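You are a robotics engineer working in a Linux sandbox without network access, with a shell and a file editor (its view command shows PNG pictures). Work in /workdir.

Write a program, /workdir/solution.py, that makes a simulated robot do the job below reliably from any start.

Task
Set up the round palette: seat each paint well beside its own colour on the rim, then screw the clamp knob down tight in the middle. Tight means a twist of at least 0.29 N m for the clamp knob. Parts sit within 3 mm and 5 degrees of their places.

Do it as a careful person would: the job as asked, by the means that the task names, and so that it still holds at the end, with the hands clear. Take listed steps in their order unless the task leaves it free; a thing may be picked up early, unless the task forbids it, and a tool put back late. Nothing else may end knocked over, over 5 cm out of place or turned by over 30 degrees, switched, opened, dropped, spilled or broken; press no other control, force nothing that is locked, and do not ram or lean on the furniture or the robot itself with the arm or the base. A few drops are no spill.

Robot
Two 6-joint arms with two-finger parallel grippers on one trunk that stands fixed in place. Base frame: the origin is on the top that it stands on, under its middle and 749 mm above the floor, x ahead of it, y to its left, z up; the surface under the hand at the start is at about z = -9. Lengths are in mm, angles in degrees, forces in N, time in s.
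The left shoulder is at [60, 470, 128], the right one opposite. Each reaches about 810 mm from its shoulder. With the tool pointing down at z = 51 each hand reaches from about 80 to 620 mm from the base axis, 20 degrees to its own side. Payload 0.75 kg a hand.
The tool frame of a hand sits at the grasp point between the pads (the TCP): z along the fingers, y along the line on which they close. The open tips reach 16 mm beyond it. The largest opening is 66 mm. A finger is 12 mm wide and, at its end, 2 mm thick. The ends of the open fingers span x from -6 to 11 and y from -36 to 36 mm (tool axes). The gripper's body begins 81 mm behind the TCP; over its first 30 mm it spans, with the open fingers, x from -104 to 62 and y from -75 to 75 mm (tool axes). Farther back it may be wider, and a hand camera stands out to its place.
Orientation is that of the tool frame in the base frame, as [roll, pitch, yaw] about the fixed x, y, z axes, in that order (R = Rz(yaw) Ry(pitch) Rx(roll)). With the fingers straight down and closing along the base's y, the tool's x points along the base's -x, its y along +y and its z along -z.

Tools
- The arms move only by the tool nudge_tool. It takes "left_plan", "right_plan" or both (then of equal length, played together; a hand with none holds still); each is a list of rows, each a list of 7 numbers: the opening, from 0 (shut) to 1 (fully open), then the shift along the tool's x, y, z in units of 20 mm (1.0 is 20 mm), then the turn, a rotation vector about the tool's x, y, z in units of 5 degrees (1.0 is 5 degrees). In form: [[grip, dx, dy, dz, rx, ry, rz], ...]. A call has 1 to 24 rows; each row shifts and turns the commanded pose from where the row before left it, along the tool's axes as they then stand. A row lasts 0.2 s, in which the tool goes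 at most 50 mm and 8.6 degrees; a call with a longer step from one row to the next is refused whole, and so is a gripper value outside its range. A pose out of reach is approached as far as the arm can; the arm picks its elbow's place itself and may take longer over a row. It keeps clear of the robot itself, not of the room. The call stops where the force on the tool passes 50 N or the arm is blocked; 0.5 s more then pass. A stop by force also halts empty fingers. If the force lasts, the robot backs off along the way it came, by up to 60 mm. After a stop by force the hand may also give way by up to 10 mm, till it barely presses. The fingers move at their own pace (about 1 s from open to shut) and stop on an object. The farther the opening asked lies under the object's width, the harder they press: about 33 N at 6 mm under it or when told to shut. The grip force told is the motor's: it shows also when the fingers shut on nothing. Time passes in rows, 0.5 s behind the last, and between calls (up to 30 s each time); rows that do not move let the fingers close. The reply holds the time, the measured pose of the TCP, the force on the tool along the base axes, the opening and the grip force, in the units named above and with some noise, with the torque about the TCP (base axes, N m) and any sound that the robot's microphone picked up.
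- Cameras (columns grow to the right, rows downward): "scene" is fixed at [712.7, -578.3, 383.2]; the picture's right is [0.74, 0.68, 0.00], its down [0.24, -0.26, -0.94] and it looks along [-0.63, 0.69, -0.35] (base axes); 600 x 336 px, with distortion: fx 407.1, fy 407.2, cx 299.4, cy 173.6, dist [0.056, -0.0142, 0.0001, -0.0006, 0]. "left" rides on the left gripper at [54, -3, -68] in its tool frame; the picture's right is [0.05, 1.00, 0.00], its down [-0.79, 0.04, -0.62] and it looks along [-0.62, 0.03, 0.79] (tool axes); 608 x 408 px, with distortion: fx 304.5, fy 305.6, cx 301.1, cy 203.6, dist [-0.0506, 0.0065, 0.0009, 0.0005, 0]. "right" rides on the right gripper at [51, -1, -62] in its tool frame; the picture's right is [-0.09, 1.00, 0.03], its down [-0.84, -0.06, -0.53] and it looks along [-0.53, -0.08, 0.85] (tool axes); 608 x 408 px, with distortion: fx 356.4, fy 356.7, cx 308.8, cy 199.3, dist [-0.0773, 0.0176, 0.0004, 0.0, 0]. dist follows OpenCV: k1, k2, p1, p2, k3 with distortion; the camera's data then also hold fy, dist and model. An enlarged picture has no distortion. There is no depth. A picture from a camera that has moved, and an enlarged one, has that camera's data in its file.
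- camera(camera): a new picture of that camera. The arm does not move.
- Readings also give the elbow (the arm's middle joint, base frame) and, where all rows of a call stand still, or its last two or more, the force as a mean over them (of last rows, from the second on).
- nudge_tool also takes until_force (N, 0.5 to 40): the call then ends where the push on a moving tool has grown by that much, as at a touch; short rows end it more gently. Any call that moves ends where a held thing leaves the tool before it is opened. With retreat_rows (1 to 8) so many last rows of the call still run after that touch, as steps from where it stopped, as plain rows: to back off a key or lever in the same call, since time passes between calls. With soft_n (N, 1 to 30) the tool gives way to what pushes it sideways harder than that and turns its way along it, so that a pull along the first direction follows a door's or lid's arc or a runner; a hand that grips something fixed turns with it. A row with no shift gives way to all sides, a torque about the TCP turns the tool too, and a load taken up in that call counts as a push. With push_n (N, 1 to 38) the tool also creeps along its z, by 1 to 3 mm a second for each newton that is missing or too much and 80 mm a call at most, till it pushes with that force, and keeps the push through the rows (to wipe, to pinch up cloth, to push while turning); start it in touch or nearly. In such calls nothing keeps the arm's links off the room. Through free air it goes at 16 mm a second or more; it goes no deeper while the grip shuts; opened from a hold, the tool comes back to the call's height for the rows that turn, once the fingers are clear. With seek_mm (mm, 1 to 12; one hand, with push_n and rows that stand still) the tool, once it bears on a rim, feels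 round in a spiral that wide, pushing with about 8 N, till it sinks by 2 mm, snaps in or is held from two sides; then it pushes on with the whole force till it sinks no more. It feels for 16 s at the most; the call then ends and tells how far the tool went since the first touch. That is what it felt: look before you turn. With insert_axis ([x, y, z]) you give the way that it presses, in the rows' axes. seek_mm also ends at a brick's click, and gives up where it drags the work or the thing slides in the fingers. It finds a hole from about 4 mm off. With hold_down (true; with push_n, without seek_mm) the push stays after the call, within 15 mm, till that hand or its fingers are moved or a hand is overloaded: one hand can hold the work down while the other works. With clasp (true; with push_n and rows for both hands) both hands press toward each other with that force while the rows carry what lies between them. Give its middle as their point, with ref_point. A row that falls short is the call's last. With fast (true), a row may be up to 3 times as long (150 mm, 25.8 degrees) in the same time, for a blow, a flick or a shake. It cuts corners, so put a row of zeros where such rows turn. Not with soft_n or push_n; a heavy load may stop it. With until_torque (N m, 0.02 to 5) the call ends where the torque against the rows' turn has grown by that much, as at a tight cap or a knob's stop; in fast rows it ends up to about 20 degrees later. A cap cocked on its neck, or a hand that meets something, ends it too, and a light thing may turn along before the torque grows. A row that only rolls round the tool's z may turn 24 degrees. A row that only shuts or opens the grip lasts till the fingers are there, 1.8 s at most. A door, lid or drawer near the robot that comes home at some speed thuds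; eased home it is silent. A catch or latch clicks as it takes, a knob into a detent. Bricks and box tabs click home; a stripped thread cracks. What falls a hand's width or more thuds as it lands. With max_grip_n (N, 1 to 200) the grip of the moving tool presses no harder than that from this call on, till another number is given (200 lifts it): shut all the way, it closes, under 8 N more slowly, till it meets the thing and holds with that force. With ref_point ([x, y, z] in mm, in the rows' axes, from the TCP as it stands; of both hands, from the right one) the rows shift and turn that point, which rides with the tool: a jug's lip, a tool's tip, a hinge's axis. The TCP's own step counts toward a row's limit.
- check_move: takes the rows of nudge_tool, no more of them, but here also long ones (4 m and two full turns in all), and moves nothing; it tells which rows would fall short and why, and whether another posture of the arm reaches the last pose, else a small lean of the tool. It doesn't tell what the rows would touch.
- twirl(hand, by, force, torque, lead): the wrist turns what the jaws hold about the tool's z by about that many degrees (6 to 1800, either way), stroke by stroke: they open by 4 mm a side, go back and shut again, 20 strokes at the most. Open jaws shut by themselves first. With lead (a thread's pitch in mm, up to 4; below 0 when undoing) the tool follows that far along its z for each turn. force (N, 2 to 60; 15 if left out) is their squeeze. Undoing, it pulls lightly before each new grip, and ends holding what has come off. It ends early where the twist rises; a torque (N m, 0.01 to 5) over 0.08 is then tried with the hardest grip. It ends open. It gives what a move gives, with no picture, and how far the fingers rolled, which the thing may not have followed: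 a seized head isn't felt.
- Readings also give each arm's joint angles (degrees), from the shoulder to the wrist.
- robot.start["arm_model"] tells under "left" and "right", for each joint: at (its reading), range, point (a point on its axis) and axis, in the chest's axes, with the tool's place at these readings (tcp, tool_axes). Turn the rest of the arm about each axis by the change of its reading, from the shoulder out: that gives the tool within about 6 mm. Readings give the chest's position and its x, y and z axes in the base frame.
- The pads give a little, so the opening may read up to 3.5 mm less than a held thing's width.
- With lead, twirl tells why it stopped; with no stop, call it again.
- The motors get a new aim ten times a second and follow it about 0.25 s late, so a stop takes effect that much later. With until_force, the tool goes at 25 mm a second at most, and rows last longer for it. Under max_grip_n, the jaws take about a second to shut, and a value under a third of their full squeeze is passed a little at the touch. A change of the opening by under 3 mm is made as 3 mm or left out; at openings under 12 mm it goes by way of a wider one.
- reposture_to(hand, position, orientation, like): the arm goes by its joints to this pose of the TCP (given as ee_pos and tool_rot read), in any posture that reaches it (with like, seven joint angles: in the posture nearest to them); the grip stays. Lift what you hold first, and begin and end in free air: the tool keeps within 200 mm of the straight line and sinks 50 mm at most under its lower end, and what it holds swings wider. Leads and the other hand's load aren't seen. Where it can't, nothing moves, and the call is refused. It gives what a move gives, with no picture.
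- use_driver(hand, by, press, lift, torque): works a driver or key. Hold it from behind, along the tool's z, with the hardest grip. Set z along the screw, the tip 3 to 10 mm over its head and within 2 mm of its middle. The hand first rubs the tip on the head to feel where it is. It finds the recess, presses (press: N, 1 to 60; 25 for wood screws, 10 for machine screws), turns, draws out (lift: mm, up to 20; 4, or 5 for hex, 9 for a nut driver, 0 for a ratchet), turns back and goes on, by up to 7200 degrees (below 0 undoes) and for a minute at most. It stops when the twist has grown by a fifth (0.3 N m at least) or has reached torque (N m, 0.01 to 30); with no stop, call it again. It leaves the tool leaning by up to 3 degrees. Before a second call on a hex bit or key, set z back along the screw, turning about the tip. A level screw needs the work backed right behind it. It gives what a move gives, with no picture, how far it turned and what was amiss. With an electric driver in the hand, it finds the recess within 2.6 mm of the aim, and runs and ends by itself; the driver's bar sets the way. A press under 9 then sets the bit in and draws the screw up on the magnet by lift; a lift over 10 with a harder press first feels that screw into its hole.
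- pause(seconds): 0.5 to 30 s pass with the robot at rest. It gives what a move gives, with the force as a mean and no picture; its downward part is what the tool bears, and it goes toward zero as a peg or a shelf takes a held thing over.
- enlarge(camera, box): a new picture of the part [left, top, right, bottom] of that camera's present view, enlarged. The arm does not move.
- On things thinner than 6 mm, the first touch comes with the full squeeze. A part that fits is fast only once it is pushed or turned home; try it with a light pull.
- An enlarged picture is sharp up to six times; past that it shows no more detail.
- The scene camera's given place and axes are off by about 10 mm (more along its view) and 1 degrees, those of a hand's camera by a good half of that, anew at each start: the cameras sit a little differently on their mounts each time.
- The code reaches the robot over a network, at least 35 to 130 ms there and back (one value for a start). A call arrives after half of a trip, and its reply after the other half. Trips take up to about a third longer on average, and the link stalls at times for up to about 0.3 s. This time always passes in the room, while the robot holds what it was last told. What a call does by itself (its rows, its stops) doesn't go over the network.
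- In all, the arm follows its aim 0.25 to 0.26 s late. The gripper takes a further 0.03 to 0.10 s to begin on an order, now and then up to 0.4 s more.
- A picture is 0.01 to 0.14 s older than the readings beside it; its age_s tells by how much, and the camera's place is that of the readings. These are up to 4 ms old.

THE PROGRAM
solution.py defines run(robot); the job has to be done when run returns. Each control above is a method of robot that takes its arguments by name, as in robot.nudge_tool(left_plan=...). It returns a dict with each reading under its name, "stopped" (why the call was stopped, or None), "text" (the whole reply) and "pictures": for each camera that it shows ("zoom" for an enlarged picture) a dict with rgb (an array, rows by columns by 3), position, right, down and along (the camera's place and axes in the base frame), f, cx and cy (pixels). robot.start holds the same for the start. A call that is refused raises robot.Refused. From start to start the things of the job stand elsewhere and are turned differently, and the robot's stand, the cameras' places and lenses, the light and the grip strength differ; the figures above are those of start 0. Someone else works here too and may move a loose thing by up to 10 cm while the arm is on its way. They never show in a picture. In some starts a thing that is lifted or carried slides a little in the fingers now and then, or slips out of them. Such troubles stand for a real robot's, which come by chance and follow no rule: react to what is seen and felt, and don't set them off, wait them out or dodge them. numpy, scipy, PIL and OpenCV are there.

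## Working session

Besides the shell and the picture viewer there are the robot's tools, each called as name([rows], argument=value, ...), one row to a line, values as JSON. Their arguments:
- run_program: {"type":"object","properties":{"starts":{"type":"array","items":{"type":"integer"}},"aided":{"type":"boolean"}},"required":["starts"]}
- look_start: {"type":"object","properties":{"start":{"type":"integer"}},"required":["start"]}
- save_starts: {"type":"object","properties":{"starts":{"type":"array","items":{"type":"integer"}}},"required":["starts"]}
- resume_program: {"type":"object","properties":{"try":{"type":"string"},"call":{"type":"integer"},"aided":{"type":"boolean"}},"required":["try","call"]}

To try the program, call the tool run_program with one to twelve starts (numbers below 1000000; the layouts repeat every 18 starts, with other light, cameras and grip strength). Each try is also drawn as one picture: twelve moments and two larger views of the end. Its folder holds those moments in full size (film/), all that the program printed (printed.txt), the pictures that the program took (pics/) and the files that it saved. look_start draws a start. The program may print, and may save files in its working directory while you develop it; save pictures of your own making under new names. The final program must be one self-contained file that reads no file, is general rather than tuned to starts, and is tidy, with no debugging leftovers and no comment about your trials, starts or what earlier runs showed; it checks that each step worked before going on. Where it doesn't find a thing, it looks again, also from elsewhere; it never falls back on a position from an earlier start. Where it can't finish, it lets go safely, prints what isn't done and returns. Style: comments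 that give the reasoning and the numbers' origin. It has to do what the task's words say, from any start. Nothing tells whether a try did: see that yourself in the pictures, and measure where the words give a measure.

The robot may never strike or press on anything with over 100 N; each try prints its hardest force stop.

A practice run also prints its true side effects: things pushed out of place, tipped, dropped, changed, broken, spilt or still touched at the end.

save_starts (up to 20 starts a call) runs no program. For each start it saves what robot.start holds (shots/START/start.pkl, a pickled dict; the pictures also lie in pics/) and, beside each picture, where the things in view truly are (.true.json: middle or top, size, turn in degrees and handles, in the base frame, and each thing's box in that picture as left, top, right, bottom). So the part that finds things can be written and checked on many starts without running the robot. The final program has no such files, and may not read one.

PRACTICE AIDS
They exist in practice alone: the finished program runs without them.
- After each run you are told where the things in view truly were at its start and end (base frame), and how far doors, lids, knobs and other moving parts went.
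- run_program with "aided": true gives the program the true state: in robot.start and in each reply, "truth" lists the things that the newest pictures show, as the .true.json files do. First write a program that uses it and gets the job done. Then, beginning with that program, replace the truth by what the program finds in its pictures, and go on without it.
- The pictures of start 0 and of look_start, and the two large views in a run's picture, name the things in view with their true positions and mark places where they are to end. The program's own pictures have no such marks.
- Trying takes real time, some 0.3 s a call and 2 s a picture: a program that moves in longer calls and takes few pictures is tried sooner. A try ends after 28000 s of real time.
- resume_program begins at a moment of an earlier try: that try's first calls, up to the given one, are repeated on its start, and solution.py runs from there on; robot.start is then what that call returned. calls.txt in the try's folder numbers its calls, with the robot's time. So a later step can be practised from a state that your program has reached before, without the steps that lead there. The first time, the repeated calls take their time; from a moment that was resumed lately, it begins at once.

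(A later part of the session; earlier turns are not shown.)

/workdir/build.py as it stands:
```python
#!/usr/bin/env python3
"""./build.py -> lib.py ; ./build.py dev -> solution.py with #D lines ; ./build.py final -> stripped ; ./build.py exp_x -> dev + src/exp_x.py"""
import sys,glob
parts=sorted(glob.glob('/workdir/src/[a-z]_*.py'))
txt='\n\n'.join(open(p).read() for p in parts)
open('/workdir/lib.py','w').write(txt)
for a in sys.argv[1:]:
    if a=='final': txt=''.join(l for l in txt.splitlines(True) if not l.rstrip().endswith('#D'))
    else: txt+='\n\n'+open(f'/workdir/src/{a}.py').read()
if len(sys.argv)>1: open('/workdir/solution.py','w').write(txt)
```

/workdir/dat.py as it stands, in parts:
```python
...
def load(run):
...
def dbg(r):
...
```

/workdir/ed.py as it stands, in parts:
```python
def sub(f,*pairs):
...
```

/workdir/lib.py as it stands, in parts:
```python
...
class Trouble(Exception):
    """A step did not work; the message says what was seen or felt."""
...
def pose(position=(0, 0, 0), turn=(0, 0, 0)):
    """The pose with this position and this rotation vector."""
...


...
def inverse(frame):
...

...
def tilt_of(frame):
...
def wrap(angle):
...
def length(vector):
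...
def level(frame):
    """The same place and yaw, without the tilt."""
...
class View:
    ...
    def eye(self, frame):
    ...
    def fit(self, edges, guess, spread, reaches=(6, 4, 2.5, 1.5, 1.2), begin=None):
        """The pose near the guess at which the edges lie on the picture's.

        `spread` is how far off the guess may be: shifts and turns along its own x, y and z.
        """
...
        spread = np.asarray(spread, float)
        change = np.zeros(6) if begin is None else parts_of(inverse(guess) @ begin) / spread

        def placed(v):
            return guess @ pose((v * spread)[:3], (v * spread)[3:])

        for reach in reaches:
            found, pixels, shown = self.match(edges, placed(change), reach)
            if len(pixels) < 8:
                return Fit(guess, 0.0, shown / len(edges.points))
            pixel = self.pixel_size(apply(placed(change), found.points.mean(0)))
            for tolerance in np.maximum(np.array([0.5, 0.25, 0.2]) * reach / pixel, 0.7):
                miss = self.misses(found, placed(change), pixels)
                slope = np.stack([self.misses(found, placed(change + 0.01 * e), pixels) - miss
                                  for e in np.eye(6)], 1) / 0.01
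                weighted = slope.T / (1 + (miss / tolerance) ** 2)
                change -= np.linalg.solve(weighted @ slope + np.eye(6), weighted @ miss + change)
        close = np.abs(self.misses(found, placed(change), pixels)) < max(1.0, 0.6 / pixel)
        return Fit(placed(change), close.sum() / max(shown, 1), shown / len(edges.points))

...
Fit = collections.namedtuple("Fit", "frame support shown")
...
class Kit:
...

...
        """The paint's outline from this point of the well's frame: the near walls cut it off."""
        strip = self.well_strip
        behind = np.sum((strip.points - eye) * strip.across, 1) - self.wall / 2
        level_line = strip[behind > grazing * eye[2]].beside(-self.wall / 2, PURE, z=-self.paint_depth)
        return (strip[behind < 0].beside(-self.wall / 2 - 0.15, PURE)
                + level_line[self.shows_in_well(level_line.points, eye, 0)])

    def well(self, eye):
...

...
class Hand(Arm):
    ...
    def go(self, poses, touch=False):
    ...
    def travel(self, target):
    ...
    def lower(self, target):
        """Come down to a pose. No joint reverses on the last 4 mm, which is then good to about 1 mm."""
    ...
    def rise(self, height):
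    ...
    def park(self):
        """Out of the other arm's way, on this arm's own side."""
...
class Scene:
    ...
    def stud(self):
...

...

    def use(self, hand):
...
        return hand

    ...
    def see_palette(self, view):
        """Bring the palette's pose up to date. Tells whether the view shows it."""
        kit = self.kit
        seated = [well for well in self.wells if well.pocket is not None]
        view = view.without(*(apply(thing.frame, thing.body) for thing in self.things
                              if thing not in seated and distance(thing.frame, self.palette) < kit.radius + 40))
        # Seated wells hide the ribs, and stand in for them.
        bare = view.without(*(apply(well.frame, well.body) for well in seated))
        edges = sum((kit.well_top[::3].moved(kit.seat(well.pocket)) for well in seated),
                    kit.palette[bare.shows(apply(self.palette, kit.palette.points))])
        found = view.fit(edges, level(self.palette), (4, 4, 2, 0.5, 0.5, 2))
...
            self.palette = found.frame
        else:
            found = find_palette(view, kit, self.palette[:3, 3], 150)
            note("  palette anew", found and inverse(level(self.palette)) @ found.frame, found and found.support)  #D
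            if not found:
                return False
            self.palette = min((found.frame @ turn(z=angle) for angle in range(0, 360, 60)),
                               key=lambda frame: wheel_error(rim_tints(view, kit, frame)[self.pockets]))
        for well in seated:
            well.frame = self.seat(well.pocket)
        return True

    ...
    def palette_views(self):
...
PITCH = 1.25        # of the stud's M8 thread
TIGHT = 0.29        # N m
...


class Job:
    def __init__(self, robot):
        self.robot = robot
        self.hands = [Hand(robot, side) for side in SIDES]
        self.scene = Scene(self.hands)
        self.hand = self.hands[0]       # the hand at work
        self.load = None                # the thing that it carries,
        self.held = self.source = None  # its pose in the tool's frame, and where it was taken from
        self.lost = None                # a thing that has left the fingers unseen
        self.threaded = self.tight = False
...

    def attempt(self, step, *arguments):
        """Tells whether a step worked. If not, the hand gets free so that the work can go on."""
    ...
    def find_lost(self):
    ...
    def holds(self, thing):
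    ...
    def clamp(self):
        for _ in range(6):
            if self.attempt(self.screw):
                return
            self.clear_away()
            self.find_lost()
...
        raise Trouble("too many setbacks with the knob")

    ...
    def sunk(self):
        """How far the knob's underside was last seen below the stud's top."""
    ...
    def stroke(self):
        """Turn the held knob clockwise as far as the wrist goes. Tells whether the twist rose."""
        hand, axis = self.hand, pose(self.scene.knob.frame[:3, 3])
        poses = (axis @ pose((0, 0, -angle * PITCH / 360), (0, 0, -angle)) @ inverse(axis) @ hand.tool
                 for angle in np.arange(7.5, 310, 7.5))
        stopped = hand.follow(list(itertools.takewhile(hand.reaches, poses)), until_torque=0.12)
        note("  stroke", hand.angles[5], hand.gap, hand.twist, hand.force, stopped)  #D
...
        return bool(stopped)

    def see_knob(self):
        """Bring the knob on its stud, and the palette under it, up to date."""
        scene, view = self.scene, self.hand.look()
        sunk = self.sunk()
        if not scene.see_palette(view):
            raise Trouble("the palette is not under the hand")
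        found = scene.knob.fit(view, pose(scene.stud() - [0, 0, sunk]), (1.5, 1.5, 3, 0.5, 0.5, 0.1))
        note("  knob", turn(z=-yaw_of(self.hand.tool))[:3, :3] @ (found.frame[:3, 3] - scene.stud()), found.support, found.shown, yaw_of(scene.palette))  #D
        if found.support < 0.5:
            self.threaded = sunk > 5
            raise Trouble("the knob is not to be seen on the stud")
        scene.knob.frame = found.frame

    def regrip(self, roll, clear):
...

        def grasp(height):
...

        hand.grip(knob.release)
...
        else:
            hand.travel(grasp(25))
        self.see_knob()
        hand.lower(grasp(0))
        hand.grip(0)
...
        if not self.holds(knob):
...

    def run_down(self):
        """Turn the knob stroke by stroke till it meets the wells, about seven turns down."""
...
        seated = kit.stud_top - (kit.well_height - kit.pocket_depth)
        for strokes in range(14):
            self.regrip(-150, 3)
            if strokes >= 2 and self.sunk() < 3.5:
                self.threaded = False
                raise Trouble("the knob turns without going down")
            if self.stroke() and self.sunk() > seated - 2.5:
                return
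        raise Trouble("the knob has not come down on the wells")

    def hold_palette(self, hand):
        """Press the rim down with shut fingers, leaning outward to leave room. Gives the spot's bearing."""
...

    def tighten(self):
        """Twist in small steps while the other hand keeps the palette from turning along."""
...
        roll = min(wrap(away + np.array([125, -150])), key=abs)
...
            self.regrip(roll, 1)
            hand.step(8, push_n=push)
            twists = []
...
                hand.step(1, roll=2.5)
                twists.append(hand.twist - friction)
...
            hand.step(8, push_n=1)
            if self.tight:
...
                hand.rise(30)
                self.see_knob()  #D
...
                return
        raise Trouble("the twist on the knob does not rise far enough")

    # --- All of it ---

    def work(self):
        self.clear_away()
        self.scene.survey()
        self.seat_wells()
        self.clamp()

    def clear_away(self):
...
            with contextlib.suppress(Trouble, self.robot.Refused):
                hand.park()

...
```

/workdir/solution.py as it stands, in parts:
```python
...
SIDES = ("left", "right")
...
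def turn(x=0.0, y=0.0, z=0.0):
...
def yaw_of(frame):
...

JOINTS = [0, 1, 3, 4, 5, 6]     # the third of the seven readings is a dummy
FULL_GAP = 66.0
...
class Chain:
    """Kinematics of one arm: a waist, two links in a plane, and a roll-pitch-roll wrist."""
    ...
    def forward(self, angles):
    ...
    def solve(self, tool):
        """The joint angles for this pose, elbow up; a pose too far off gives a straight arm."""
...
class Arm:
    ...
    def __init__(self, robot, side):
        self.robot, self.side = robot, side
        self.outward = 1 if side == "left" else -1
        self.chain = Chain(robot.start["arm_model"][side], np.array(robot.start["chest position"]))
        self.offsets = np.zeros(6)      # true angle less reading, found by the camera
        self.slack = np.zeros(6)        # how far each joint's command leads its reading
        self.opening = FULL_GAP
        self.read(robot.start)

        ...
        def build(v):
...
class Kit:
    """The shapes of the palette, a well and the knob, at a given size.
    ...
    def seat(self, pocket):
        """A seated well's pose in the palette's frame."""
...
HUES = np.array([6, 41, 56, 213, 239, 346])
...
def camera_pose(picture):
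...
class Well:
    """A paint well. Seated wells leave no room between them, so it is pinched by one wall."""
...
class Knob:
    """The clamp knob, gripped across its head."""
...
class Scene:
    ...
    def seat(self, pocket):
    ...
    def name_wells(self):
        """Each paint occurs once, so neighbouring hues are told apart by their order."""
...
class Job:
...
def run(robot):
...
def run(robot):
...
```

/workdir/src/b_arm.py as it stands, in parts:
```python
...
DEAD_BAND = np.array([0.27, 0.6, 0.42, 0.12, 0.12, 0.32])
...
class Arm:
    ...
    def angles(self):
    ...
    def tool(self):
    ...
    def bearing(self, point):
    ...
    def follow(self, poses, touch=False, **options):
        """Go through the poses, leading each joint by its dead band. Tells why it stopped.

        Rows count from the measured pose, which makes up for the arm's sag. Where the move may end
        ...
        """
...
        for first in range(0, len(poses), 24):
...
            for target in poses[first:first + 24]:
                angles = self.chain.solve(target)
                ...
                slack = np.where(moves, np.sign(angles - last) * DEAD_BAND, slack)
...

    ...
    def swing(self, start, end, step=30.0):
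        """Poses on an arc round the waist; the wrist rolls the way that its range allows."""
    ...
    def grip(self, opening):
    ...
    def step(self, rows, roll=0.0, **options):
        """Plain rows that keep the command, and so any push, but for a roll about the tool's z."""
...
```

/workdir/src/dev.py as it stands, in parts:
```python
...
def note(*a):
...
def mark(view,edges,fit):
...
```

View /workdir/runs/023_start9/film.png

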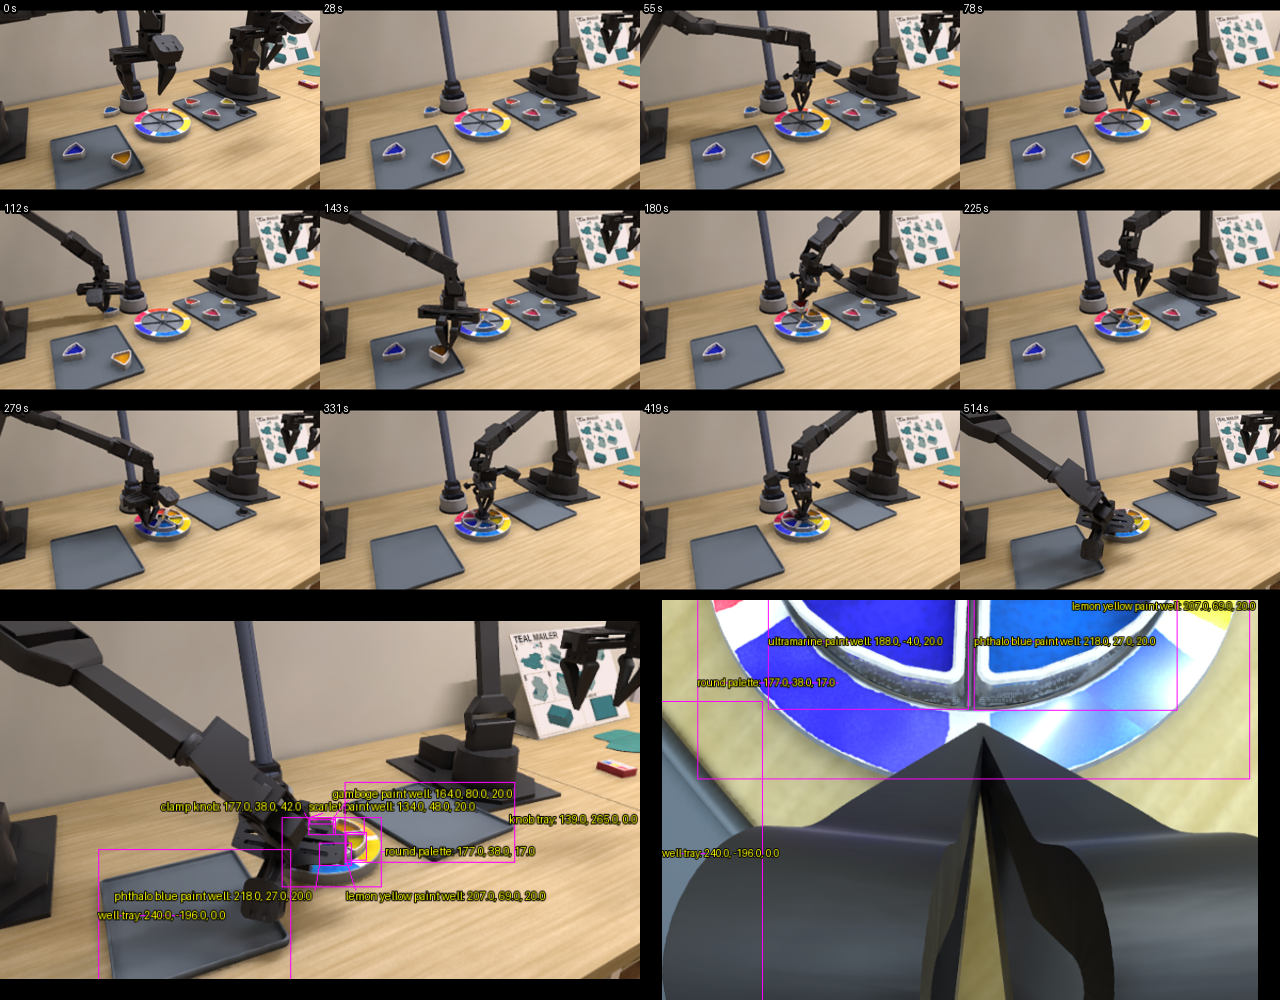

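```bash
cd /workdir && cat ed.py
python3 - <<'E'
from ed import sub
sub('d_shapes',
'''    def paint(self, eye):
        """The paint's outline from this point of the well's frame: the near walls cut it off."""''',
'''    def paint(self, eye, grazing=0.0):
        """The paint's outline from this point of the well's frame: the near walls cut it off."""''',
'''        # On a wall that is seen almost edge on, the paint's level merges with the wall's top.
        level_line = strip[behind > 0.15 * eye[2]]''','''        level_line = strip[behind > grazing * eye[2]]''',
'''        return self.paint(eye) + self.well_top''',
'''        # On a wall that is seen within 9 degrees of edge on, the paint's level merges with the wall's top.
        return self.paint(eye, grazing=0.15) + self.well_top''')
sub('c_view',
'''        spread = np.asarray(spread, float)
''','''        if not len(edges.points):
            return Fit(guess, 0.0, 0.0)
        spread = np.asarray(spread, float)
''')
sub('h_scene',
'''(4, 4, 2, 0.5, 0.5, 2)) if len(edges.points) else None
        found and (mark(view, edges, found), note("  palette", inverse(level(self.palette)) @ found.frame, found.support, found.shown))  #D
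        if found and found.support > 0.55:''','''(4, 4, 2, 0.5, 0.5, 2))
        mark(view, edges, found), note("  palette", inverse(level(self.palette)) @ found.frame, found.support, found.shown)  #D
        if found.support > 0.55:''',
'''    def use(self, hand):
        """One hand works at a time."""
        self.hands[1 - self.hands.index(hand)].park()
''','''    def other(self, hand):
        return self.hands[1 - self.hands.index(hand)]

    def use(self, hand):
        """Give this hand the table to itself."""
        self.other(hand).park()
''')
sub('b_arm',
'''        for first in range(0, len(poses), 24):
            before, slack, last, aims = self.angles, self.slack, self.angles, []
''','''        if np.any(np.abs(self.slack) > 2 * DEAD_BAND + 0.3):
            poses = [self.tool] + poses
        for first in range(0, len(poses), 24):
            before, slack, last, aims = self.angles, self.slack.clip(-DEAD_BAND, DEAD_BAND), self.angles, []
''')
sub('i_job',
('TIGHT = 0.29','class Job:'),
'''TIGHT = 0.29        # N m
# Each go at tightening: the push on the knob (N) and the twist aimed at (N m). The twist is read from
# the wrist motor and chatters by 0.1 N m, so the aim lies well over the limit. Pads that slip before
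# that get a harder push, which adds the tips' friction on the flange, and a smaller margin.
TIGHTENING = ((10, 0.5), (18, 0.46), (24, 0.42), (28, 0.38))
HOLD_FORCE = 14.0   # N on the rim: at 85 mm from the middle, pad and table then resist about 1 N m


''',
'''        self.threaded = self.tight = False
''','''        self.threaded = self.tight = False
        self.idle_twists = []           # what the wrist reads after turning the knob freely
''',
'''            if self.attempt(self.screw):
                return
            self.find_lost()
''','''            if self.attempt(self.screw):
                return
            self.clear_away()
            self.find_lost()
            next(self.scene.palette_views(), None)
''',
'''        note("  stroke", hand.angles[5], hand.gap, hand.twist, hand.force, stopped)  #D
''','''        note("  stroke", hand.angles[5], hand.gap, hand.twist, hand.force, stopped)  #D
        if not stopped:
            self.idle_twists.append(hand.twist)
''',
'''        if not scene.see_palette(view):
            view = next(scene.palette_views(), view)
''','''        if not scene.see_palette(view):
            raise Trouble("the palette is not under the hand")
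''',
('    def regrip(self','        seated = kit.stud_top'),
'''    def regrip(self, roll, clear):
        """Take the knob afresh, with the wrist at this roll."""
        hand, knob = self.hand, self.scene.knob

        def grasp(height):
            return pose(knob.frame[:3, 3]) @ knob.grasp(hand.bearing(knob.frame[:3, 3]) - roll, clear=clear + height)

        hand.grip(knob.release)
        if length(hand.tool[:3, 3] - grasp(0)[:3, 3]) < 10 and tilt_of(hand.tool) > 175:
            hand.rise(5)        # tips that brush the flange would turn the knob back
            hand.go(hand.swing(hand.tool, grasp(6)))
        else:
            hand.travel(grasp(25))
        self.see_knob()
        hand.lower(grasp(0))
        hand.grip(0)
        note("  regrip", hand.side, hand.gap, hand.force, self.sunk())  #D
        if not self.holds(knob):
            raise Trouble(f"the fingers shut to {hand.gap} mm, not on the knob")

    def run_down(self):
        """Turn the knob stroke by stroke till it meets the wells, about seven turns down."""
        scene, kit = self.scene, self.scene.kit
        self.hand.grip(scene.knob.release)
        # The nearer arm is the stiffer one, but a small difference is not worth a change of hands.
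        self.hand = scene.use(min(self.hands, key=lambda hand: length(scene.stud() - hand.chain.shoulder)
                                  - 60 * (hand is self.hand)))
''',
('    def tighten(self):','    # --- All of it'),
'''    def tighten(self):
        """Twist in small steps while the other hand keeps the palette from turning along."""
        scene, hand = self.scene, self.hand
        hand.grip(scene.knob.release)
        away = hand.bearing(scene.stud()) - self.hold_palette(scene.use(scene.other(hand)))
        # The gripper's long side must point away from the other hand all through the twist.
        roll = min(wrap(away + np.array([125, -150])), key=abs)
        friction = max(np.mean(self.idle_twists or 0), 0.12)        # the wrist alone reads at least this
        for push, aim in TIGHTENING:
            self.regrip(roll, 1)
            hand.step(8, push_n=push)
            twists = []
            while len(twists) < 12 and not self.tight:
                hand.step(1, roll=2.5)
                twists.append(hand.twist - friction)
                self.tight = len(twists) >= 3 and np.mean(twists[-3:]) > aim and min(twists[-3:]) > TIGHT
            note("  TWIST", push, friction, np.array(twists) * 100, hand.gap, hand.force)  #D
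            hand.step(8, push_n=1)
            if self.tight:
                hand.grip(scene.knob.release)
                hand.rise(30)
                self.see_knob()  #D
                globals().get("undo", lambda *a: 0)(self, roll)  #D
                return
        raise Trouble("the twist on the knob does not rise far enough")

''',
'''        """Park both hands; if one is in the other's way, that one goes first."""
        for hand in self.hands + self.hands[:1]:
''','''        """Park both hands: the one at work first, unless the other is in its way."""
        for hand in (self.hand, self.scene.other(self.hand), self.hand):
''')
E
cat > src/exp_undo.py <<'E'
def undo(job, roll):
    hand = job.hand
    job.regrip(roll + 25, 1)
    hand.step(8, push_n=10)
    t, a = [], []
    for _ in range(20):
        hand.step(1, roll=-2.0)
        t.append(hand.twist); a.append(hand.angles[5])
    note("  UNDO", np.array(t) * 100, np.array(a) - a[0])
    hand.step(8, push_n=1)
    hand.grip(job.scene.knob.release)
    hand.rise(30)
E
./build.py dev exp_undo && python3 -c "import solution"
```

```text
def sub(f,*pairs):
    p='/workdir/src/'+f+'.py';s=open(p).read()
    for a,b in zip(pairs[::2],pairs[1::2]):
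        if isinstance(a,tuple):
            i=s.index(a[0]);j=s.index(a[1],i+1) if a[1] else len(s);s=s[:i]+b+s[j:]
        else:
            assert s.count(a)==1,(f,a,s.count(a));s=s.replace(a,b)
    open(p,'w').write(s)
```

run_program(starts=[2,7,9,13])

```text
start 2: the program ran to its end; ended at 673 s after 470 calls; force stops 0; side effects: wheel knob was turned back after it was tightened; picture: runs/024_start2/film.png
truly, at the start (base frame, mm): round palette middle [274.0, 63.0, 14.0], turned -84.0 degrees; scarlet paint well middle [257.0, 247.0, 7.0], turned 158.0 degrees; gamboge paint well middle [204.0, -105.0, 7.0], turned -102.0 degrees; lemon yellow paint well middle [335.0, 350.0, 7.0], turned 23.0 degrees; phthalo blue paint well middle [457.0, 136.0, 1.0], turned 38.0 degrees; ultramarine paint well middle [286.0, -231.0, 7.0], turned -3.0 degrees; permanent rose paint well middle [323.0, -121.0, 7.0], turned -120.0 degrees; clamp knob middle [87.0, -287.0, 2.0], turned 21.0 degrees; knob tray middle [264.0, -175.0, -2.0], turned -95.0 degrees; well tray middle [321.0, 303.0, -2.0], turned -100.0 degrees
truly, at the end (base frame, mm): round palette middle [280.0, 47.0, 14.0], turned -105.0 degrees; scarlet paint well middle [310.0, 18.0, 16.0], turned -135.0 degrees; gamboge paint well middle [270.0, 7.0, 16.0], turned 165.0 degrees; lemon yellow paint well middle [241.0, 35.0, 16.0], turned 105.0 degrees; phthalo blue paint well middle [252.0, 75.0, 16.0], turned 45.0 degrees; ultramarine paint well middle [290.0, 86.0, 16.0], turned -15.0 degrees; permanent rose paint well middle [319.0, 57.0, 16.0], turned -75.0 degrees; clamp knob middle [280.0, 47.0, 37.0], turned 37.0 degrees; well tray middle [321.0, 303.0, -2.0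], turned -100.0 degrees; knob tray middle [264.0, -175.0, -2.0], turned -95.0 degrees
Setback: the palette is not under the hand
Done: six wells are seated and the knob is tight.

start 7: the program ran to its end; ended at 918 s after 662 calls; force stops 0; side effects: wheel knob was turned back after it was tightened; picture: runs/024_start7/film.png
truly, at the start (base frame, mm): round palette middle [174.0, 38.0, 18.0], turned -74.0 degrees; scarlet paint well middle [153.0, -180.0, 11.0], turned 136.0 degrees; gamboge paint well middle [116.0, 207.0, 11.0], turned 32.0 degrees; lemon yellow paint well middle [407.0, -157.0, 5.0], turned 169.0 degrees; phthalo blue paint well middle [426.0, 80.0, 5.0], turned 123.0 degrees; ultramarine paint well middle [208.0, 332.0, 11.0], turned 113.0 degrees; permanent rose paint well middle [222.0, -222.0, 11.0], turned 152.0 degrees; clamp knob middle [132.0, -246.0, 11.0], turned -89.0 degrees; knob tray middle [213.0, -196.0, 0.0], turned -87.0 degrees; well tray middle [176.0, 270.0, 0.0], turned -86.0 degrees
truly, at the end (base frame, mm): round palette middle [240.0, 18.0, 18.0], turned -82.0 degrees; scarlet paint well middle [282.0, 1.0, 22.0], turned -111.0 degrees; gamboge paint well middle [246.0, -28.0, 22.0], turned -172.0 degrees; lemon yellow paint well middle [203.0, -11.0, 22.0], turned 128.0 degrees; phthalo blue paint well middle [197.0, 35.0, 22.0], turned 68.0 degrees; ultramarine paint well middle [234.0, 63.0, 22.0], turned 8.0 degrees; permanent rose paint well middle [277.0, 46.0, 22.0], turned -52.0 degrees; clamp knob middle [240.0, 18.0, 45.0], turned -114.0 degrees; well tray middle [176.0, 270.0, 0.0], turned -86.0 degrees; knob tray middle [213.0, -196.0, 0.0], turned -87.0 degrees
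Looking again: the pictures do not agree on where the palette is
Setback: the right arm did not get there: stopped in row 5 (right hand): the held thing left the tool; the commanded pose is now the measured one
Setback: the twist on the knob does not rise far enough
Done: six wells are seated and the knob is tight.

start 9: the program ran to its end; ended at 682 s after 480 calls; force stops 0; side effects: none; picture: runs/024_start9/film.png
truly, at the start (base frame, mm): round palette middle [176.0, 40.0, 17.0], turned 106.0 degrees; scarlet paint well middle [90.0, 200.0, 10.0], turned 40.0 degrees; gamboge paint well middle [304.0, -137.0, 10.0], turned -31.0 degrees; lemon yellow paint well middle [148.0, 322.0, 10.0], turned -2.0 degrees; phthalo blue paint well middle [16.0, -94.0, 4.0], turned -82.0 degrees; ultramarine paint well middle [224.0, -240.0, 10.0], turned 140.0 degrees; permanent rose paint well middle [196.0, 221.0, 10.0], turned -137.0 degrees; clamp knob middle [219.0, 340.0, 11.0], turned 32.0 degrees; well tray middle [240.0, -196.0, 0.0], turned 91.0 degrees; knob tray middle [139.0, 265.0, 0.0], turned 99.0 degrees
truly, at the end (base frame, mm): round palette middle [176.0, 46.0, 17.0], turned 102.0 degrees; scarlet paint well middle [134.0, 59.0, 20.0], turned 72.0 degrees; gamboge paint well middle [167.0, 88.0, 20.0], turned 13.0 degrees; lemon yellow paint well middle [208.0, 76.0, 20.0], turned -48.0 degrees; phthalo blue paint well middle [217.0, 33.0, 20.0], turned -107.0 degrees; ultramarine paint well middle [186.0, 4.0, 20.0], turned -168.0 degrees; permanent rose paint well middle [144.0, 17.0, 20.0], turned 133.0 degrees; clamp knob middle [176.0, 46.0, 42.0], turned -141.0 degrees; knob tray middle [139.0, 265.0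, 0.0], turned 99.0 degrees; well tray middle [240.0, -196.0, 0.0], turned 91.0 degrees
Setback: the palette is not under the hand
Done: six wells are seated and the knob is tight.

start 13: the program ran to its end; ended at 707 s after 496 calls; force stops 0; side effects: wheel knob was turned back after it was tightened; picture: runs/024_start13/film.png
truly, at the start (base frame, mm): round palette middle [287.0, 23.0, 22.0], turned -99.0 degrees; scarlet paint well middle [264.0, 218.0, 15.0], turned -156.0 degrees; gamboge paint well middle [279.0, 309.0, 15.0], turned 96.0 degrees; lemon yellow paint well middle [549.0, -120.0, 9.0], turned -129.0 degrees; phthalo blue paint well middle [364.0, -251.0, 15.0], turned -46.0 degrees; ultramarine paint well middle [270.0, -209.0, 15.0], turned 21.0 degrees; permanent rose paint well middle [367.0, 213.0, 15.0], turned 44.0 degrees; clamp knob middle [276.0, -396.0, 10.0], turned -82.0 degrees; well tray middle [311.0, 262.0, 5.0], turned -86.0 degrees; knob tray middle [350.0, -200.0, 5.0], turned -84.0 degrees
truly, at the end (base frame, mm): round palette middle [289.0, 28.0, 22.0], turned -106.0 degrees; scarlet paint well middle [320.0, -4.0, 25.0], turned -136.0 degrees; gamboge paint well middle [276.0, -15.0, 25.0], turned 164.0 degrees; lemon yellow paint well middle [246.0, 16.0, 25.0], turned 104.0 degrees; phthalo blue paint well middle [258.0, 61.0, 25.0], turned 44.0 degrees; ultramarine paint well middle [301.0, 71.0, 25.0], turned -16.0 degrees; permanent rose paint well middle [332.0, 39.0, 25.0], turned -76.0 degrees; clamp knob middle [289.0, 28.0, 48.0], turned 138.0 degrees; well tray middle [311.0, 262.0, 5.0], turned -86.0 degrees; knob tray middle [350.0, -200.0, 5.0], turned -84.0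 degrees
Setback: the left arm did not get there: stopped in row 5 (left hand): the held thing left the tool; the commanded pose is now the measured one
Done: six wells are seated and the knob is tight.
```

```bash
cd /workdir && for s in 2 7 9 13; do echo "--- $s"; grep -E "hold|TWIST|TROUBLE|UNDO|calibrated" runs/024_start$s/notes.txt | cut -c1-330; done
```

```text
--- 2
[17] calibrated 8 [275.0  62.3  16.9   0.0   0.0 -23.9] 175.77 0.41 [ 0.9 -0.0 -0.1 -0.9 -1.1  1.1] [ 0.2 -0.1 -0.2 -0.1 -0.2 -1.2]
[86] TROUBLE the palette is not under the hand
[89]   hold right 306.69 3 [ 0.8 -0.1  6.0] [-0.3  0.7 -1.1 -0.0  0.2  0.1]
[89]   hold right 306.69 5 [ 0.3 -3.1  9.0] [-0.2  0.7 -1.0 -0.1  0.3  0.1]
[89]   hold right 306.69 7 [-0.8 -3.4 11.4] [-0.4  0.8 -1.0 -0.2  0.7  0.1]
[89]   hold right 306.69 9 [-2.0 -6.5 13.3] [-0.3  0.8 -1.0 -0.2  0.7  0.2]
[89]   hold right 306.69 11 [ 0.3 -5.0 15.9] [-0.3  1.2 -0.9 -0.4  0.8  0.1]
[90]   TWIST 10 0.14 [11.0 17.0 15.0 16.0 24.0 20.0 21.0 24.0 30.0 27.0 42.0 25.0] 26.20 [-1.9  5.2  7.8]
[91]   TWIST 18 0.14 [22.0 23.0 32.0 21.0 33.0 30.0 34.0 37.0 28.0 38.0 32.0 47.0] 26.50 [-7.7 12.9 18.6]
[92]   TWIST 24 0.14 [10.0 24.0 32.0 20.0 36.0 39.0 33.0 30.0 53.0 77.0] 26.20 [-5.5  8.0 23.3]
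[94]   UNDO [-16.0 -23.0 -19.0 -29.0 -24.0 -23.0 -30.0 -35.0 -27.0 -14.0 -24.0 -16.0 -24.0 -19.0 -31.0 -31.0 -25.0 -24.0 -28.0 -30.0] [ 0.0  2.1  4.0  6.3  7.5  9.7 11.8 13.9 15.9 17.8 20.1 21.9 23.9 25.9 27.9 29.8 31.9 33.9 35.4 38.0]
--- 7
[17] calibrated 8 [166.8   5.8  24.1   0.0   0.0 -47.3] 178.74 10.82 [  9.7   0.5   2.2  -1.9  -3.7 -22.7] [ 5.4 -1.7  5.6 -3.2 -4.0 40.4]
[35] calibrated 8 [243.1  28.3  17.8   0.0   0.0 -13.9] 199.39 0.67 [-0.1  0.6  0.0 -1.0 -0.9  0.4] [ 0.7  0.5 -0.1 -1.3 -2.6  1.6]
[92] TROUBLE the right arm did not get there: stopped in row 5 (right hand): the held thing left the tool; the commanded pose is now the measured one
[109]   hold left 52.22 3 [0.6 2.4 6.8] [-0.2 -0.3 -0.1  0.0  0.1  0.1]
[109]   hold left 52.22 5 [-1.1  4.2  9.2] [-0.1 -0.5  0.1  0.0  0.2  0.1]
[109]   hold left 52.22 7 [-1.1  5.3 12.2] [-0.0 -0.7  0.1  0.1  0.3  0.4]
[109]   hold left 52.22 9 [-1.1  3.8 11.9] [ 0.1 -1.6  0.6  0.5  0.6  0.8]
[109]   hold left 52.22 11 [-1.9  5.4 15.7] [ 0.2 -2.0  0.8  0.4  0.8  0.6]
[109]   hold left 52.22 13 [-1.9  6.5 18.0] [ 0.6 -2.4  0.7  0.6  1.0  0.9]
[110]   TWIST 10 0.13 [ 5.1  6.1  1.1  3.1  1.1  5.1  1.1  5.1  7.1  6.1 10.1  8.1] 30.00 [1.3 1.6 9.6]
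[111]   TWIST 18 0.13 [-4.9  2.1 -0.9  6.1  1.1 -2.9  4.1  2.1  3.1  3.1  4.1  2.1] 30.30 [ -3.2 -10.5  16.3]
[112]   TWIST 24 0.13 [-2.9 -2.9  1.1  3.1  3.1  3.1  3.1  3.1  0.1 -0.9 -0.9  4.1] 29.70 [ -4.3 -15.4  20.2]
[113]   TWIST 28 0.13 [ 0.1  2.1  1.1  0.1  0.1 -2.9  1.1  0.1  1.1  5.1  3.1  5.1] 30.30 [ -4.3 -10.9  26.1]
[113] TROUBLE the twist on the knob does not rise far enough
[116]   hold left 52.25 3 [-1.1  1.3  6.5] [ 0.7  0.1  1.1 -0.1  0.7  0.4]
[116]   hold left 52.25 5 [-0.1  3.2  8.2] [ 0.7  0.1  1.1 -0.0  0.9  0.1]
[116]   hold left 52.25 7 [-0.8  3.7 10.4] [ 0.6  0.1  1.0  0.1  1.1 -0.0]
[116]   hold left 52.25 9 [-2.2  4.4 12.7] [ 0.7 -0.3  1.1  0.2  1.2 -0.0]
[116]   hold left 52.25 11 [-4.0  7.7 16.4] [ 0.9 -0.6  1.1  0.4  1.5  0.3]
[116]   hold left 52.25 13 [-4.6  8.7 19.0] [ 0.9 -0.8  1.3  0.4  1.6  0.2]
[117]   TWIST 10 0.13 [ 1.1  2.1 -0.9  6.1  5.1  4.1  6.1  5.1  5.1  3.1  5.1  7.1] 29.70 [ 3.8  6.8 11.6]
[118]   TWIST 18 0.13 [ 4.1  0.1  3.1  6.1  4.1  0.1 -0.9  0.1  6.1  5.1  7.1  3.1] 30.30 [-2.3 -7.5 16.0]
[119]   TWIST 24 0.13 [-0.9  0.1  2.1 -0.9 -0.9  5.1 10.1 20.1 41.1 57.1 54.1] 30.60 [-3.3 -5.2 21.3]
[121]   UNDO [-20.0 -12.0 -19.0 -13.0  -8.0 -16.0 -12.0  -9.0 -17.0 -19.0 -13.0 -12.0 -15.0 -15.0 -14.0 -14.0 -14.0 -16.0 -12.0 -14.0] [  0.0  -2.2  -4.0  -5.9  -7.9  -9.9 -12.1 -14.1 -16.0 -18.0 -19.8 -22.0 -24.1 -25.9 -28.2 -30.0 -32.1 -33.9 -36.0 -38.1]
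--- 9
[17] calibrated 8 [176.0  40.1  16.6   0.0   0.0 -14.1] 186.98 0.50 [ 0.9 -0.4 -0.1 -0.4 -1.2  2.2] [-0.1 -0.2 -0.0 -0.0  0.2 -1.0]
[59] TROUBLE the palette is not under the hand
[94]   hold right 317.19 3 [-2.1 -6.8  8.7] [ 0.9 -0.2 -1.3 -0.3  0.2 -0.2]
[94]   hold right 317.19 5 [ -3.9 -10.0   8.2] [ 1.3  0.4 -1.1 -0.1  0.4 -0.2]
[94]   hold right 317.19 7 [ 1.6 -3.2 11.6] [ 1.8  1.4 -0.9 -0.5  0.9 -0.2]
[94]   hold right 317.19 9 [-1.9 -7.0 15.1] [ 1.8  1.5 -0.7 -0.5  1.0 -0.3]
[94]   hold right 317.19 11 [-0.6 -7.6 17.8] [ 1.9  1.8 -0.6 -0.6  1.2 -0.4]
[95]   TWIST 10 0.12 [16.0 19.0 24.0 23.0 17.0 23.0 16.0 19.0 13.0  6.0  9.0  6.0] 27.50 [-2.5  8.6  7.8]
[96]   TWIST 18 0.12 [18.0 31.0 30.0 21.0 25.0 23.0 53.0 39.0 35.0 34.0 46.0 41.0] 27.80 [-1.4  5.7 17.6]
[97]   TWIST 24 0.12 [21.0 28.0 23.0 32.0 32.0 27.0 32.0 45.0 37.0 49.0] 27.50 [-5.0 11.3 30.7]
[99]   UNDO [-16.0 -11.0 -24.0 -28.0 -28.0 -33.0 -17.0 -29.0 -26.0 -31.0 -32.0 -24.0 -21.0 -41.0 -34.0 -41.0 -37.0 -32.0 -20.0 -20.0] [ 0.0  1.7  3.9  5.7  7.9  9.7 11.8 13.7 15.9 17.6 19.9 21.6 23.9 25.6 27.5 29.0 31.5 33.5 35.6 37.6]
--- 13
[17] calibrated 8 [285.2  18.7  21.7   0.0   0.0  20.6] 192.53 0.43 [-0.4  0.1 -0.1  2.2  0.0 -0.0] [ 1.6  0.1 -0.0 -4.5 -0.1 -5.2]
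[67] TROUBLE the left arm did not get there: stopped in row 5 (left hand): the held thing left the tool; the commanded pose is now the measured one
[94]   hold left 57.02 3 [1.3 1.4 7.3] [ 0.2  1.0 -0.1 -0.2  0.2  0.2]
[94]   hold left 57.02 5 [ 2.9  1.3 10.8] [ 0.3  0.9  0.0 -0.2  0.4 -0.1]
[94]   hold left 57.02 7 [ 1.6  1.3 11.4] [0.3 0.8 0.0 0.0 0.6 0.3]
[94]   hold left 57.02 9 [-3.9  7.1 13.2] [0.3 0.7 0.2 0.0 0.7 0.5]
[94]   hold left 57.02 11 [-1.0  4.2 16.8] [0.4 0.7 0.2 0.2 1.0 0.6]
[94]   hold left 57.02 13 [-5.8  8.6 18.2] [0.3 0.2 0.1 0.2 0.9 0.3]
[95]   TWIST 10 0.14 [23.7 23.7 27.7 29.7 35.7 33.7 31.7 32.7 29.7 26.7 21.7 25.7] 29.00 [-4.2 -9.7  5.7]
[96]   TWIST 18 0.14 [-1.3 -2.3  3.7  4.7  4.7 16.7 17.7 24.7 33.7 26.7 22.7 -4.3] 27.80 [-3.6 -9.4  8.9]
[97]   TWIST 24 0.14 [36.7 33.7 24.7 38.7 33.7 24.7 21.7  6.7 24.7 33.7 33.7 36.7] 28.20 [-2.3 -8.6 21.6]
[98]   TWIST 28 0.14 [55.7 66.7 61.7] 28.50 [ -6.8 -17.5  22.6]
[100]   UNDO [-15.0 -18.0 -16.0 -26.0 -21.0 -27.0 -21.0 -25.0 -14.0 -27.0 -46.0 -37.0 -39.0 -36.0 -24.0 -21.0 -24.0 -18.0 -21.0 -15.0] [  0.0  -1.9  -3.9  -6.0  -8.0  -9.8 -12.0 -13.7 -15.7 -17.7 -19.4 -21.7 -23.3 -25.4 -27.9 -29.7 -31.6 -34.2 -35.7 -38.0]
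```

```bash
cd /workdir && sed -n '/== the clamp knob/,$p' runs/024_start7/notes.txt | grep -v -E "hold|palette|spot|TWIST|UNDO|held" | cut -c1-150; cat build.py; python3 -c "
import pickle
D=pickle.load(open('runs/023_start9/dbg.pkl','rb'))
n,k,o,s=D['log'][-30]; print(o.keys()); print([t for t in o['truth'] if 'knob' in str(t) or 'palette' in str(t)])"
```

```text
[89] == the clamp knob right 0.36 [ 1.0  1.7 26.5] lean 0.00 pocket None spare 342.78 54.38
[91]   at [ 0.8 -0.4 -0.3 -0.1 -0.2  0.1] [0.8 0.2 3.3]
[94] == the clamp knob right 0.29 [ 1.0  1.7 26.5] lean 0.00 pocket None spare 296.89 54.18
[96]   at [-0.6  0.3  0.1  0.3  0.0  0.3] [-1.1  1.3  2.5]
[99]   K 0 8 [-2.0 -0.4  7.4] 0.05 [ 4.5 12.7 -1.4]
[100]   K 0 3 [-0.6  0.5  3.8] 0.13 [ 5.4 14.3 -0.8]
[101]   K 0 -4 [ 0.1 -0.1 -2.4] 0.23 [2.9 6.0 5.5]
[101]   stroke 166.67 30.00 0.18 [ 4.5  8.5 -4.9] None
[102]   knob [ 0.6  0.2 -3.0] 0.95 0.84 -14.10
[102]   regrip right 29.70 [0.6 1.4 2.2] 2.96
[102]   stroke 157.75 29.70 0.14 [ 3.3 10.9  1.7] None
[103]   knob [ 0.6  0.4 -4.2] 0.89 0.82 -14.61
[103]   regrip right 29.70 [0.6 4.4 4.3] 4.24
[103]   stroke 157.01 29.70 0.12 [ 6.8 13.4 -2.2] None
[104]   knob [ 0.6  0.4 -5.1] 0.89 0.84 -16.19
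[104]   regrip right 30.00 [-2.5 -8.5 -0.1] 5.13
[104]   stroke 157.76 30.00 0.07 [ 3.5  7.8 -2.3] None
[105]   knob [ 0.6  0.4 -6.5] 0.94 0.85 -16.20
[105]   regrip right 30.30 [0.9 3.8 4.6] 6.45
[105]   stroke 158.06 30.30 0.13 [ 2.6  8.3 -4.3] None
[106]   knob [ 0.7  0.5 -7.4] 0.88 0.82 -17.17
[106]   regrip right 29.70 [-3.7 -8.1 -0.9] 7.42
[106]   stroke 157.39 29.70 0.13 [ 4.3  9.4 -0.4] None
[107]   knob [ 0.6  0.4 -8.7] 0.91 0.83 -17.64
[107]   regrip right 29.70 [-1.4 -5.0  0.3] 8.68
[107]   stroke 156.97 29.70 0.13 [4.1 8.0 0.1] None
[108]   knob [ 0.8  0.6 -9.6] 0.92 0.83 -17.99
[108]   regrip right 30.00 [-2.9 -9.6 -0.2] 9.60
[108]   stroke -87.72 30.00 -0.11 [-2.4 -3.1 -0.4] stopped in row 9 (right hand): the torque grew by the amount asked; the commanded pose is now the m
[110]   knob [ 0.4  0.4 -9.8] 0.88 0.99 -19.29
[110]   regrip right 29.70 [2.4 4.1 0.6] 9.77
[111]   knob [ 0.3  0.0 -9.9] 0.89 0.79 -19.06
[111]   regrip right 30.00 [1.4 0.5 0.1] 9.91
[112]   knob [  0.3   0.1 -10.0] 0.92 0.80 -19.45
[112]   regrip right 29.70 [ 4.7 10.0 -0.1] 10.02
[113]   knob [  0.3   0.1 -10.1] 0.95 0.78 -19.50
[113]   regrip right 30.00 [ 3.3 10.3 -1.2] 10.05
[113] TROUBLE the twist on the knob does not rise far enough
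[115]   knob [ 0.5  0.1 -9.9] 0.85 1.00 -19.57
[115]   regrip right 30.00 [ 2.8  6.4 -0.2] 9.93
[115]   stroke -145.14 30.00 -0.10 [-1.7 -4.3  0.4] stopped in row 4 (right hand): the torque grew by the amount asked; the commanded pose is now the 
[117]   knob [  0.3   0.3 -10.0] 0.87 0.97 -20.08
[117]   regrip right 29.40 [ 5.3 12.6  0.5] 10.02
[118]   knob [  0.3   0.1 -10.3] 0.92 0.78 -20.08
[118]   regrip right 30.30 [ 5.8 15.1  0.8] 10.28
[119]   knob [  0.2   0.2 -10.4] 0.86 0.77 -20.08
[119]   regrip right 30.30 [ 1.0  3.2 -0.7] 10.43
[120]   knob [  0.4  -0.0 -10.8] 0.93 0.88 -22.82
[121]   knob [  0.4   0.0 -10.6] 0.92 1.00 -22.79
[121]   regrip right 30.30 [-3.2 -6.1  0.3] 10.57
#!/usr/bin/env python3
"""./build.py -> lib.py ; ./build.py dev -> solution.py with #D lines ; ./build.py final -> stripped ; ./build.py exp_x -> dev + src/exp_x.py"""
import sys,glob
parts=sorted(glob.glob('/workdir/src/[a-z]_*.py'))
txt='\n\n'.join(open(p).read() for p in parts)
open('/workdir/lib.py','w').write(txt)
for a in sys.argv[1:]:
    if a=='final': txt=''.join(l for l in txt.splitlines(True) if not l.rstrip().endswith('#D'))
    else: txt+='\n\n'+open(f'/workdir/src/{a}.py').read()
if len(sys.argv)>1: open('/workdir/solution.py','w').write(txt)
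dict_keys(['stopped', 'text', 'every row is in reach', 'truth'])
[{'name': 'round palette', 'centre': [177.0, 37.0, 17.0], 'size': [187.0, 187.0, 47.0], 'yaw': 106.0, 'tilt': 0, 'foot_top_z': [-7.0, 41.0]}, {'name': 'clamp knob', 'centre': [177.0, 37.0, 42.0], 'size': [51.0, 51.0, 23.0], 'yaw': -142.0, 'tilt': 0, 'foot_top_z': [31.0, 53.0]}, {'name': 'knob tray', 'centre': [139.0, 265.0, 0.0], 'size': [203.0, 243.0, 13.0], 'yaw': 99.0, 'tilt': 0, 'foot_top_z': [-7.0, 6.0]}]
```

```bash
cd /workdir && cat > resume.py <<'E'
#!/usr/bin/env python3
"""./resume.py exp_x RUN:SHOT ... -> solution.py that rebuilds the job (all wells seated) ; prints the call numbers of those shots"""
import sys,re,subprocess
from dat import *
S=[]
for a in sys.argv[2:]:
    r,i=a.split(':');i=int(i);d=dbg(r)
    cams=[l.split()[0] for l in open(f'runs/{r}/calls.txt') if 'camera' in l]
    t=[float(l.split()[1]) for l in open(f'runs/{r}/calls.txt') if 'camera' in l][i]
    print(r,'call',cams[i])
    st=dict(t=t,size=float(re.findall(r'calibrated \d+ \[.*?\] ([\d.]+)',d['txt'])[-1])/190,start={k:d['start'][k] for k in('arm_model','chest position')})
    for h in SIDES:
        s=[s for s in d['shots'] if s['side']==h][-1]
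        c=Chain(d['start']['arm_model'][h],np.array(d['start']['chest position']))
        st[h]=dict(offsets=(c.solve(s['tool'])-s['readings']).tolist(),mount=s['mount'].tolist(),given=(inverse(c.forward(s['readings']))@camera_pose(s['pic'])).tolist())
    S.append(st)
subprocess.run(['./build.py','dev','exp_resume',sys.argv[1]])
open('solution.py','a').write('\nSTATES='+repr(S)+'\n')
E
chmod +x resume.py
cat > src/exp_resume.py <<'E'
def true(reply, name):
    return next((t for t in reply.get('truth', []) if t['name'] == name), None)
def rebuild(robot):
    now = robot.pause(seconds=0.5)
    st = min(STATES, key=lambda s: abs(s['t'] + 0.7 - now['time_s']))
    pics = {h: robot.camera(camera=h)['pictures'][h] for h in SIDES}
    scene_reply = robot.camera(camera='scene')
    robot.start = dict(now, pictures=pics, **st['start'])
    job = Job(robot); sc = job.scene
    for h in job.hands:
        h.offsets, h.mount, h.given_mount = (np.array(st[h.side][k]) for k in ('offsets', 'mount', 'given'))
        h.opening = h.gap if h.gap > 33 else 0.0
    kit = sc.kit = Kit(st['size'])
    now = robot.pause(seconds=0.5)
    p, k = true(now, 'round palette'), true(now, 'clamp knob')
    sc.table = p['foot_top_z'][0]
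    sc.palette = pose(p['centre'][:2] + [sc.table + kit.rim_height], (0, 0, p['yaw'] + 60))
    sc.pockets = np.array([0, 5, 4, 3, 2, 1])
    for paint, pocket in enumerate(sc.pockets):
        w = Well(kit, sc.seat(pocket), np.exp(1j * np.radians(HUES[paint]))); w.pocket = pocket; sc.wells.append(w)
    sc.name_wells()
    sc.knob = Knob(kit, pose(k['centre'][:2] + [k['foot_top_z'][0]]))
    for h in job.hands: h.cruise = sc.stud()[2] + 46
    job.hand = min(job.hands, key=lambda h: length(h.tool[:3, 3] - sc.knob.frame[:3, 3]))
    return job
E
cat > src/exp_twist.py <<'E'
def _run(robot):
    job = rebuild(robot); hand, sc = job.hand, job.scene
    def state():
        p, k = true(hand.reply, 'round palette'), true(hand.reply, 'clamp knob')
        return np.array([yaw_of(hand.tool), k['yaw'], p['yaw']])
    s0 = None
    def series(tag, n, roll):
        rows = []
        for _ in range(n):
            hand.step(1, roll=roll); d = -wrap(state() - s0)
            rows.append([d[0], d[1] - d[2], d[2], hand.twist * 100, hand.gap * 10 % 100, hand.force[2]])
        note(tag)
        for name, r in zip(('tool', 'knob', 'pal', 'twist', 'gap', 'fz'), np.array(rows).T): note('  %5s' % name, ' '.join('%4.0f' % x for x in r))
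    roll = wrap(hand.bearing(sc.stud()) - yaw_of(hand.tool @ turn(y=180)))
    hand.grip(hand.opening); s0 = state()
    job.regrip(roll, 1); series('gripped', 1, 0)
    hand.step(8, push_n=12); series('pushed', 1, 0)
    series('tighten', 22, 2.5)
    hand.step(8, push_n=1); series('unpushed', 1, 0)
    hand.grip(42); series('opened', 1, 0)
    job.regrip(roll + 40, 1); series('gripped', 1, 0)
    hand.step(8, push_n=12); series('pushed', 1, 0)
    series('undo', 22, -2.5)
E
./resume.py exp_twist 024_start7:119 024_start2:90 024_start13:95 024_start9:95
```

```text
024_start7 call 607
024_start2 call 374
024_start13 call 387
024_start9 call 384
```

resume_program(try="024_start7", call=607, aided=true)

```text
start 7: the program ran to its end; ended at 863 s after 10 calls; force stops 0; side effects: wheel base is still touched; picture: runs/025_start7/film.png
truly, at the start (base frame, mm): round palette middle [174.0, 38.0, 18.0], turned -74.0 degrees; scarlet paint well middle [153.0, -180.0, 11.0], turned 136.0 degrees; gamboge paint well middle [116.0, 207.0, 11.0], turned 32.0 degrees; lemon yellow paint well middle [407.0, -157.0, 5.0], turned 169.0 degrees; phthalo blue paint well middle [426.0, 80.0, 5.0], turned 123.0 degrees; ultramarine paint well middle [208.0, 332.0, 11.0], turned 113.0 degrees; permanent rose paint well middle [222.0, -222.0, 11.0], turned 152.0 degrees; clamp knob middle [132.0, -246.0, 11.0], turned -89.0 degrees; knob tray middle [213.0, -196.0, 0.0], turned -87.0 degrees; well tray middle [176.0, 270.0, 0.0], turned -86.0 degrees
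truly, at the end (base frame, mm): round palette middle [239.0, 17.0, 18.0], turned -80.0 degrees; scarlet paint well middle [283.0, 1.0, 22.0], turned -110.0 degrees; gamboge paint well middle [248.0, -29.0, 22.0], turned -170.0 degrees; lemon yellow paint well middle [204.0, -13.0, 22.0], turned 129.0 degrees; phthalo blue paint well middle [196.0, 32.0, 22.0], turned 70.0 degrees; ultramarine paint well middle [232.0, 61.0, 22.0], turned 10.0 degrees; permanent rose paint well middle [275.0, 46.0, 22.0], turned -50.0 degrees; clamp knob middle [239.0, 17.0, 45.0], turned -130.0 degrees; well tray middle [176.0, 270.0, 0.0], turned -86.0 degrees; knob tray middle [213.0, -196.0, 0.0], turned -87.0 degrees
the palette is not under the hand
```

resume_program(try="024_start2", call=374, aided=true)

```text
start 2: the program ran to its end; ended at 632 s after 74 calls; force stops 0; side effects: wheel base is still touched; wheel knob is still touched; wheel knob was turned back after it was tightened; picture: runs/026_start2/film.png
truly, at the start (base frame, mm): round palette middle [274.0, 63.0, 14.0], turned -84.0 degrees; scarlet paint well middle [257.0, 247.0, 7.0], turned 158.0 degrees; gamboge paint well middle [204.0, -105.0, 7.0], turned -102.0 degrees; lemon yellow paint well middle [335.0, 350.0, 7.0], turned 23.0 degrees; phthalo blue paint well middle [457.0, 136.0, 1.0], turned 38.0 degrees; ultramarine paint well middle [286.0, -231.0, 7.0], turned -3.0 degrees; permanent rose paint well middle [323.0, -121.0, 7.0], turned -120.0 degrees; clamp knob middle [87.0, -287.0, 2.0], turned 21.0 degrees; knob tray middle [264.0, -175.0, -2.0], turned -95.0 degrees; well tray middle [321.0, 303.0, -2.0], turned -100.0 degrees
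truly, at the end (base frame, mm): round palette middle [281.0, 47.0, 14.0], turned -105.0 degrees; scarlet paint well middle [310.0, 18.0, 16.0], turned -135.0 degrees; gamboge paint well middle [270.0, 7.0, 16.0], turned 165.0 degrees; lemon yellow paint well middle [241.0, 36.0, 16.0], turned 105.0 degrees; phthalo blue paint well middle [252.0, 76.0, 16.0], turned 45.0 degrees; ultramarine paint well middle [291.0, 86.0, 16.0], turned -15.0 degrees; permanent rose paint well middle [319.0, 57.0, 16.0], turned -75.0 degrees; clamp knob middle [281.0, 47.0, 37.0], turned 64.0 degrees; knob tray middle [264.0, -175.0, -2.0], turned -95.0 degrees; well tray middle [321.0, 303.0, -2.0], turned -100.0 degrees; stretching board middle [262.0, -187.0, -353.0], turned -7.0 degrees
```

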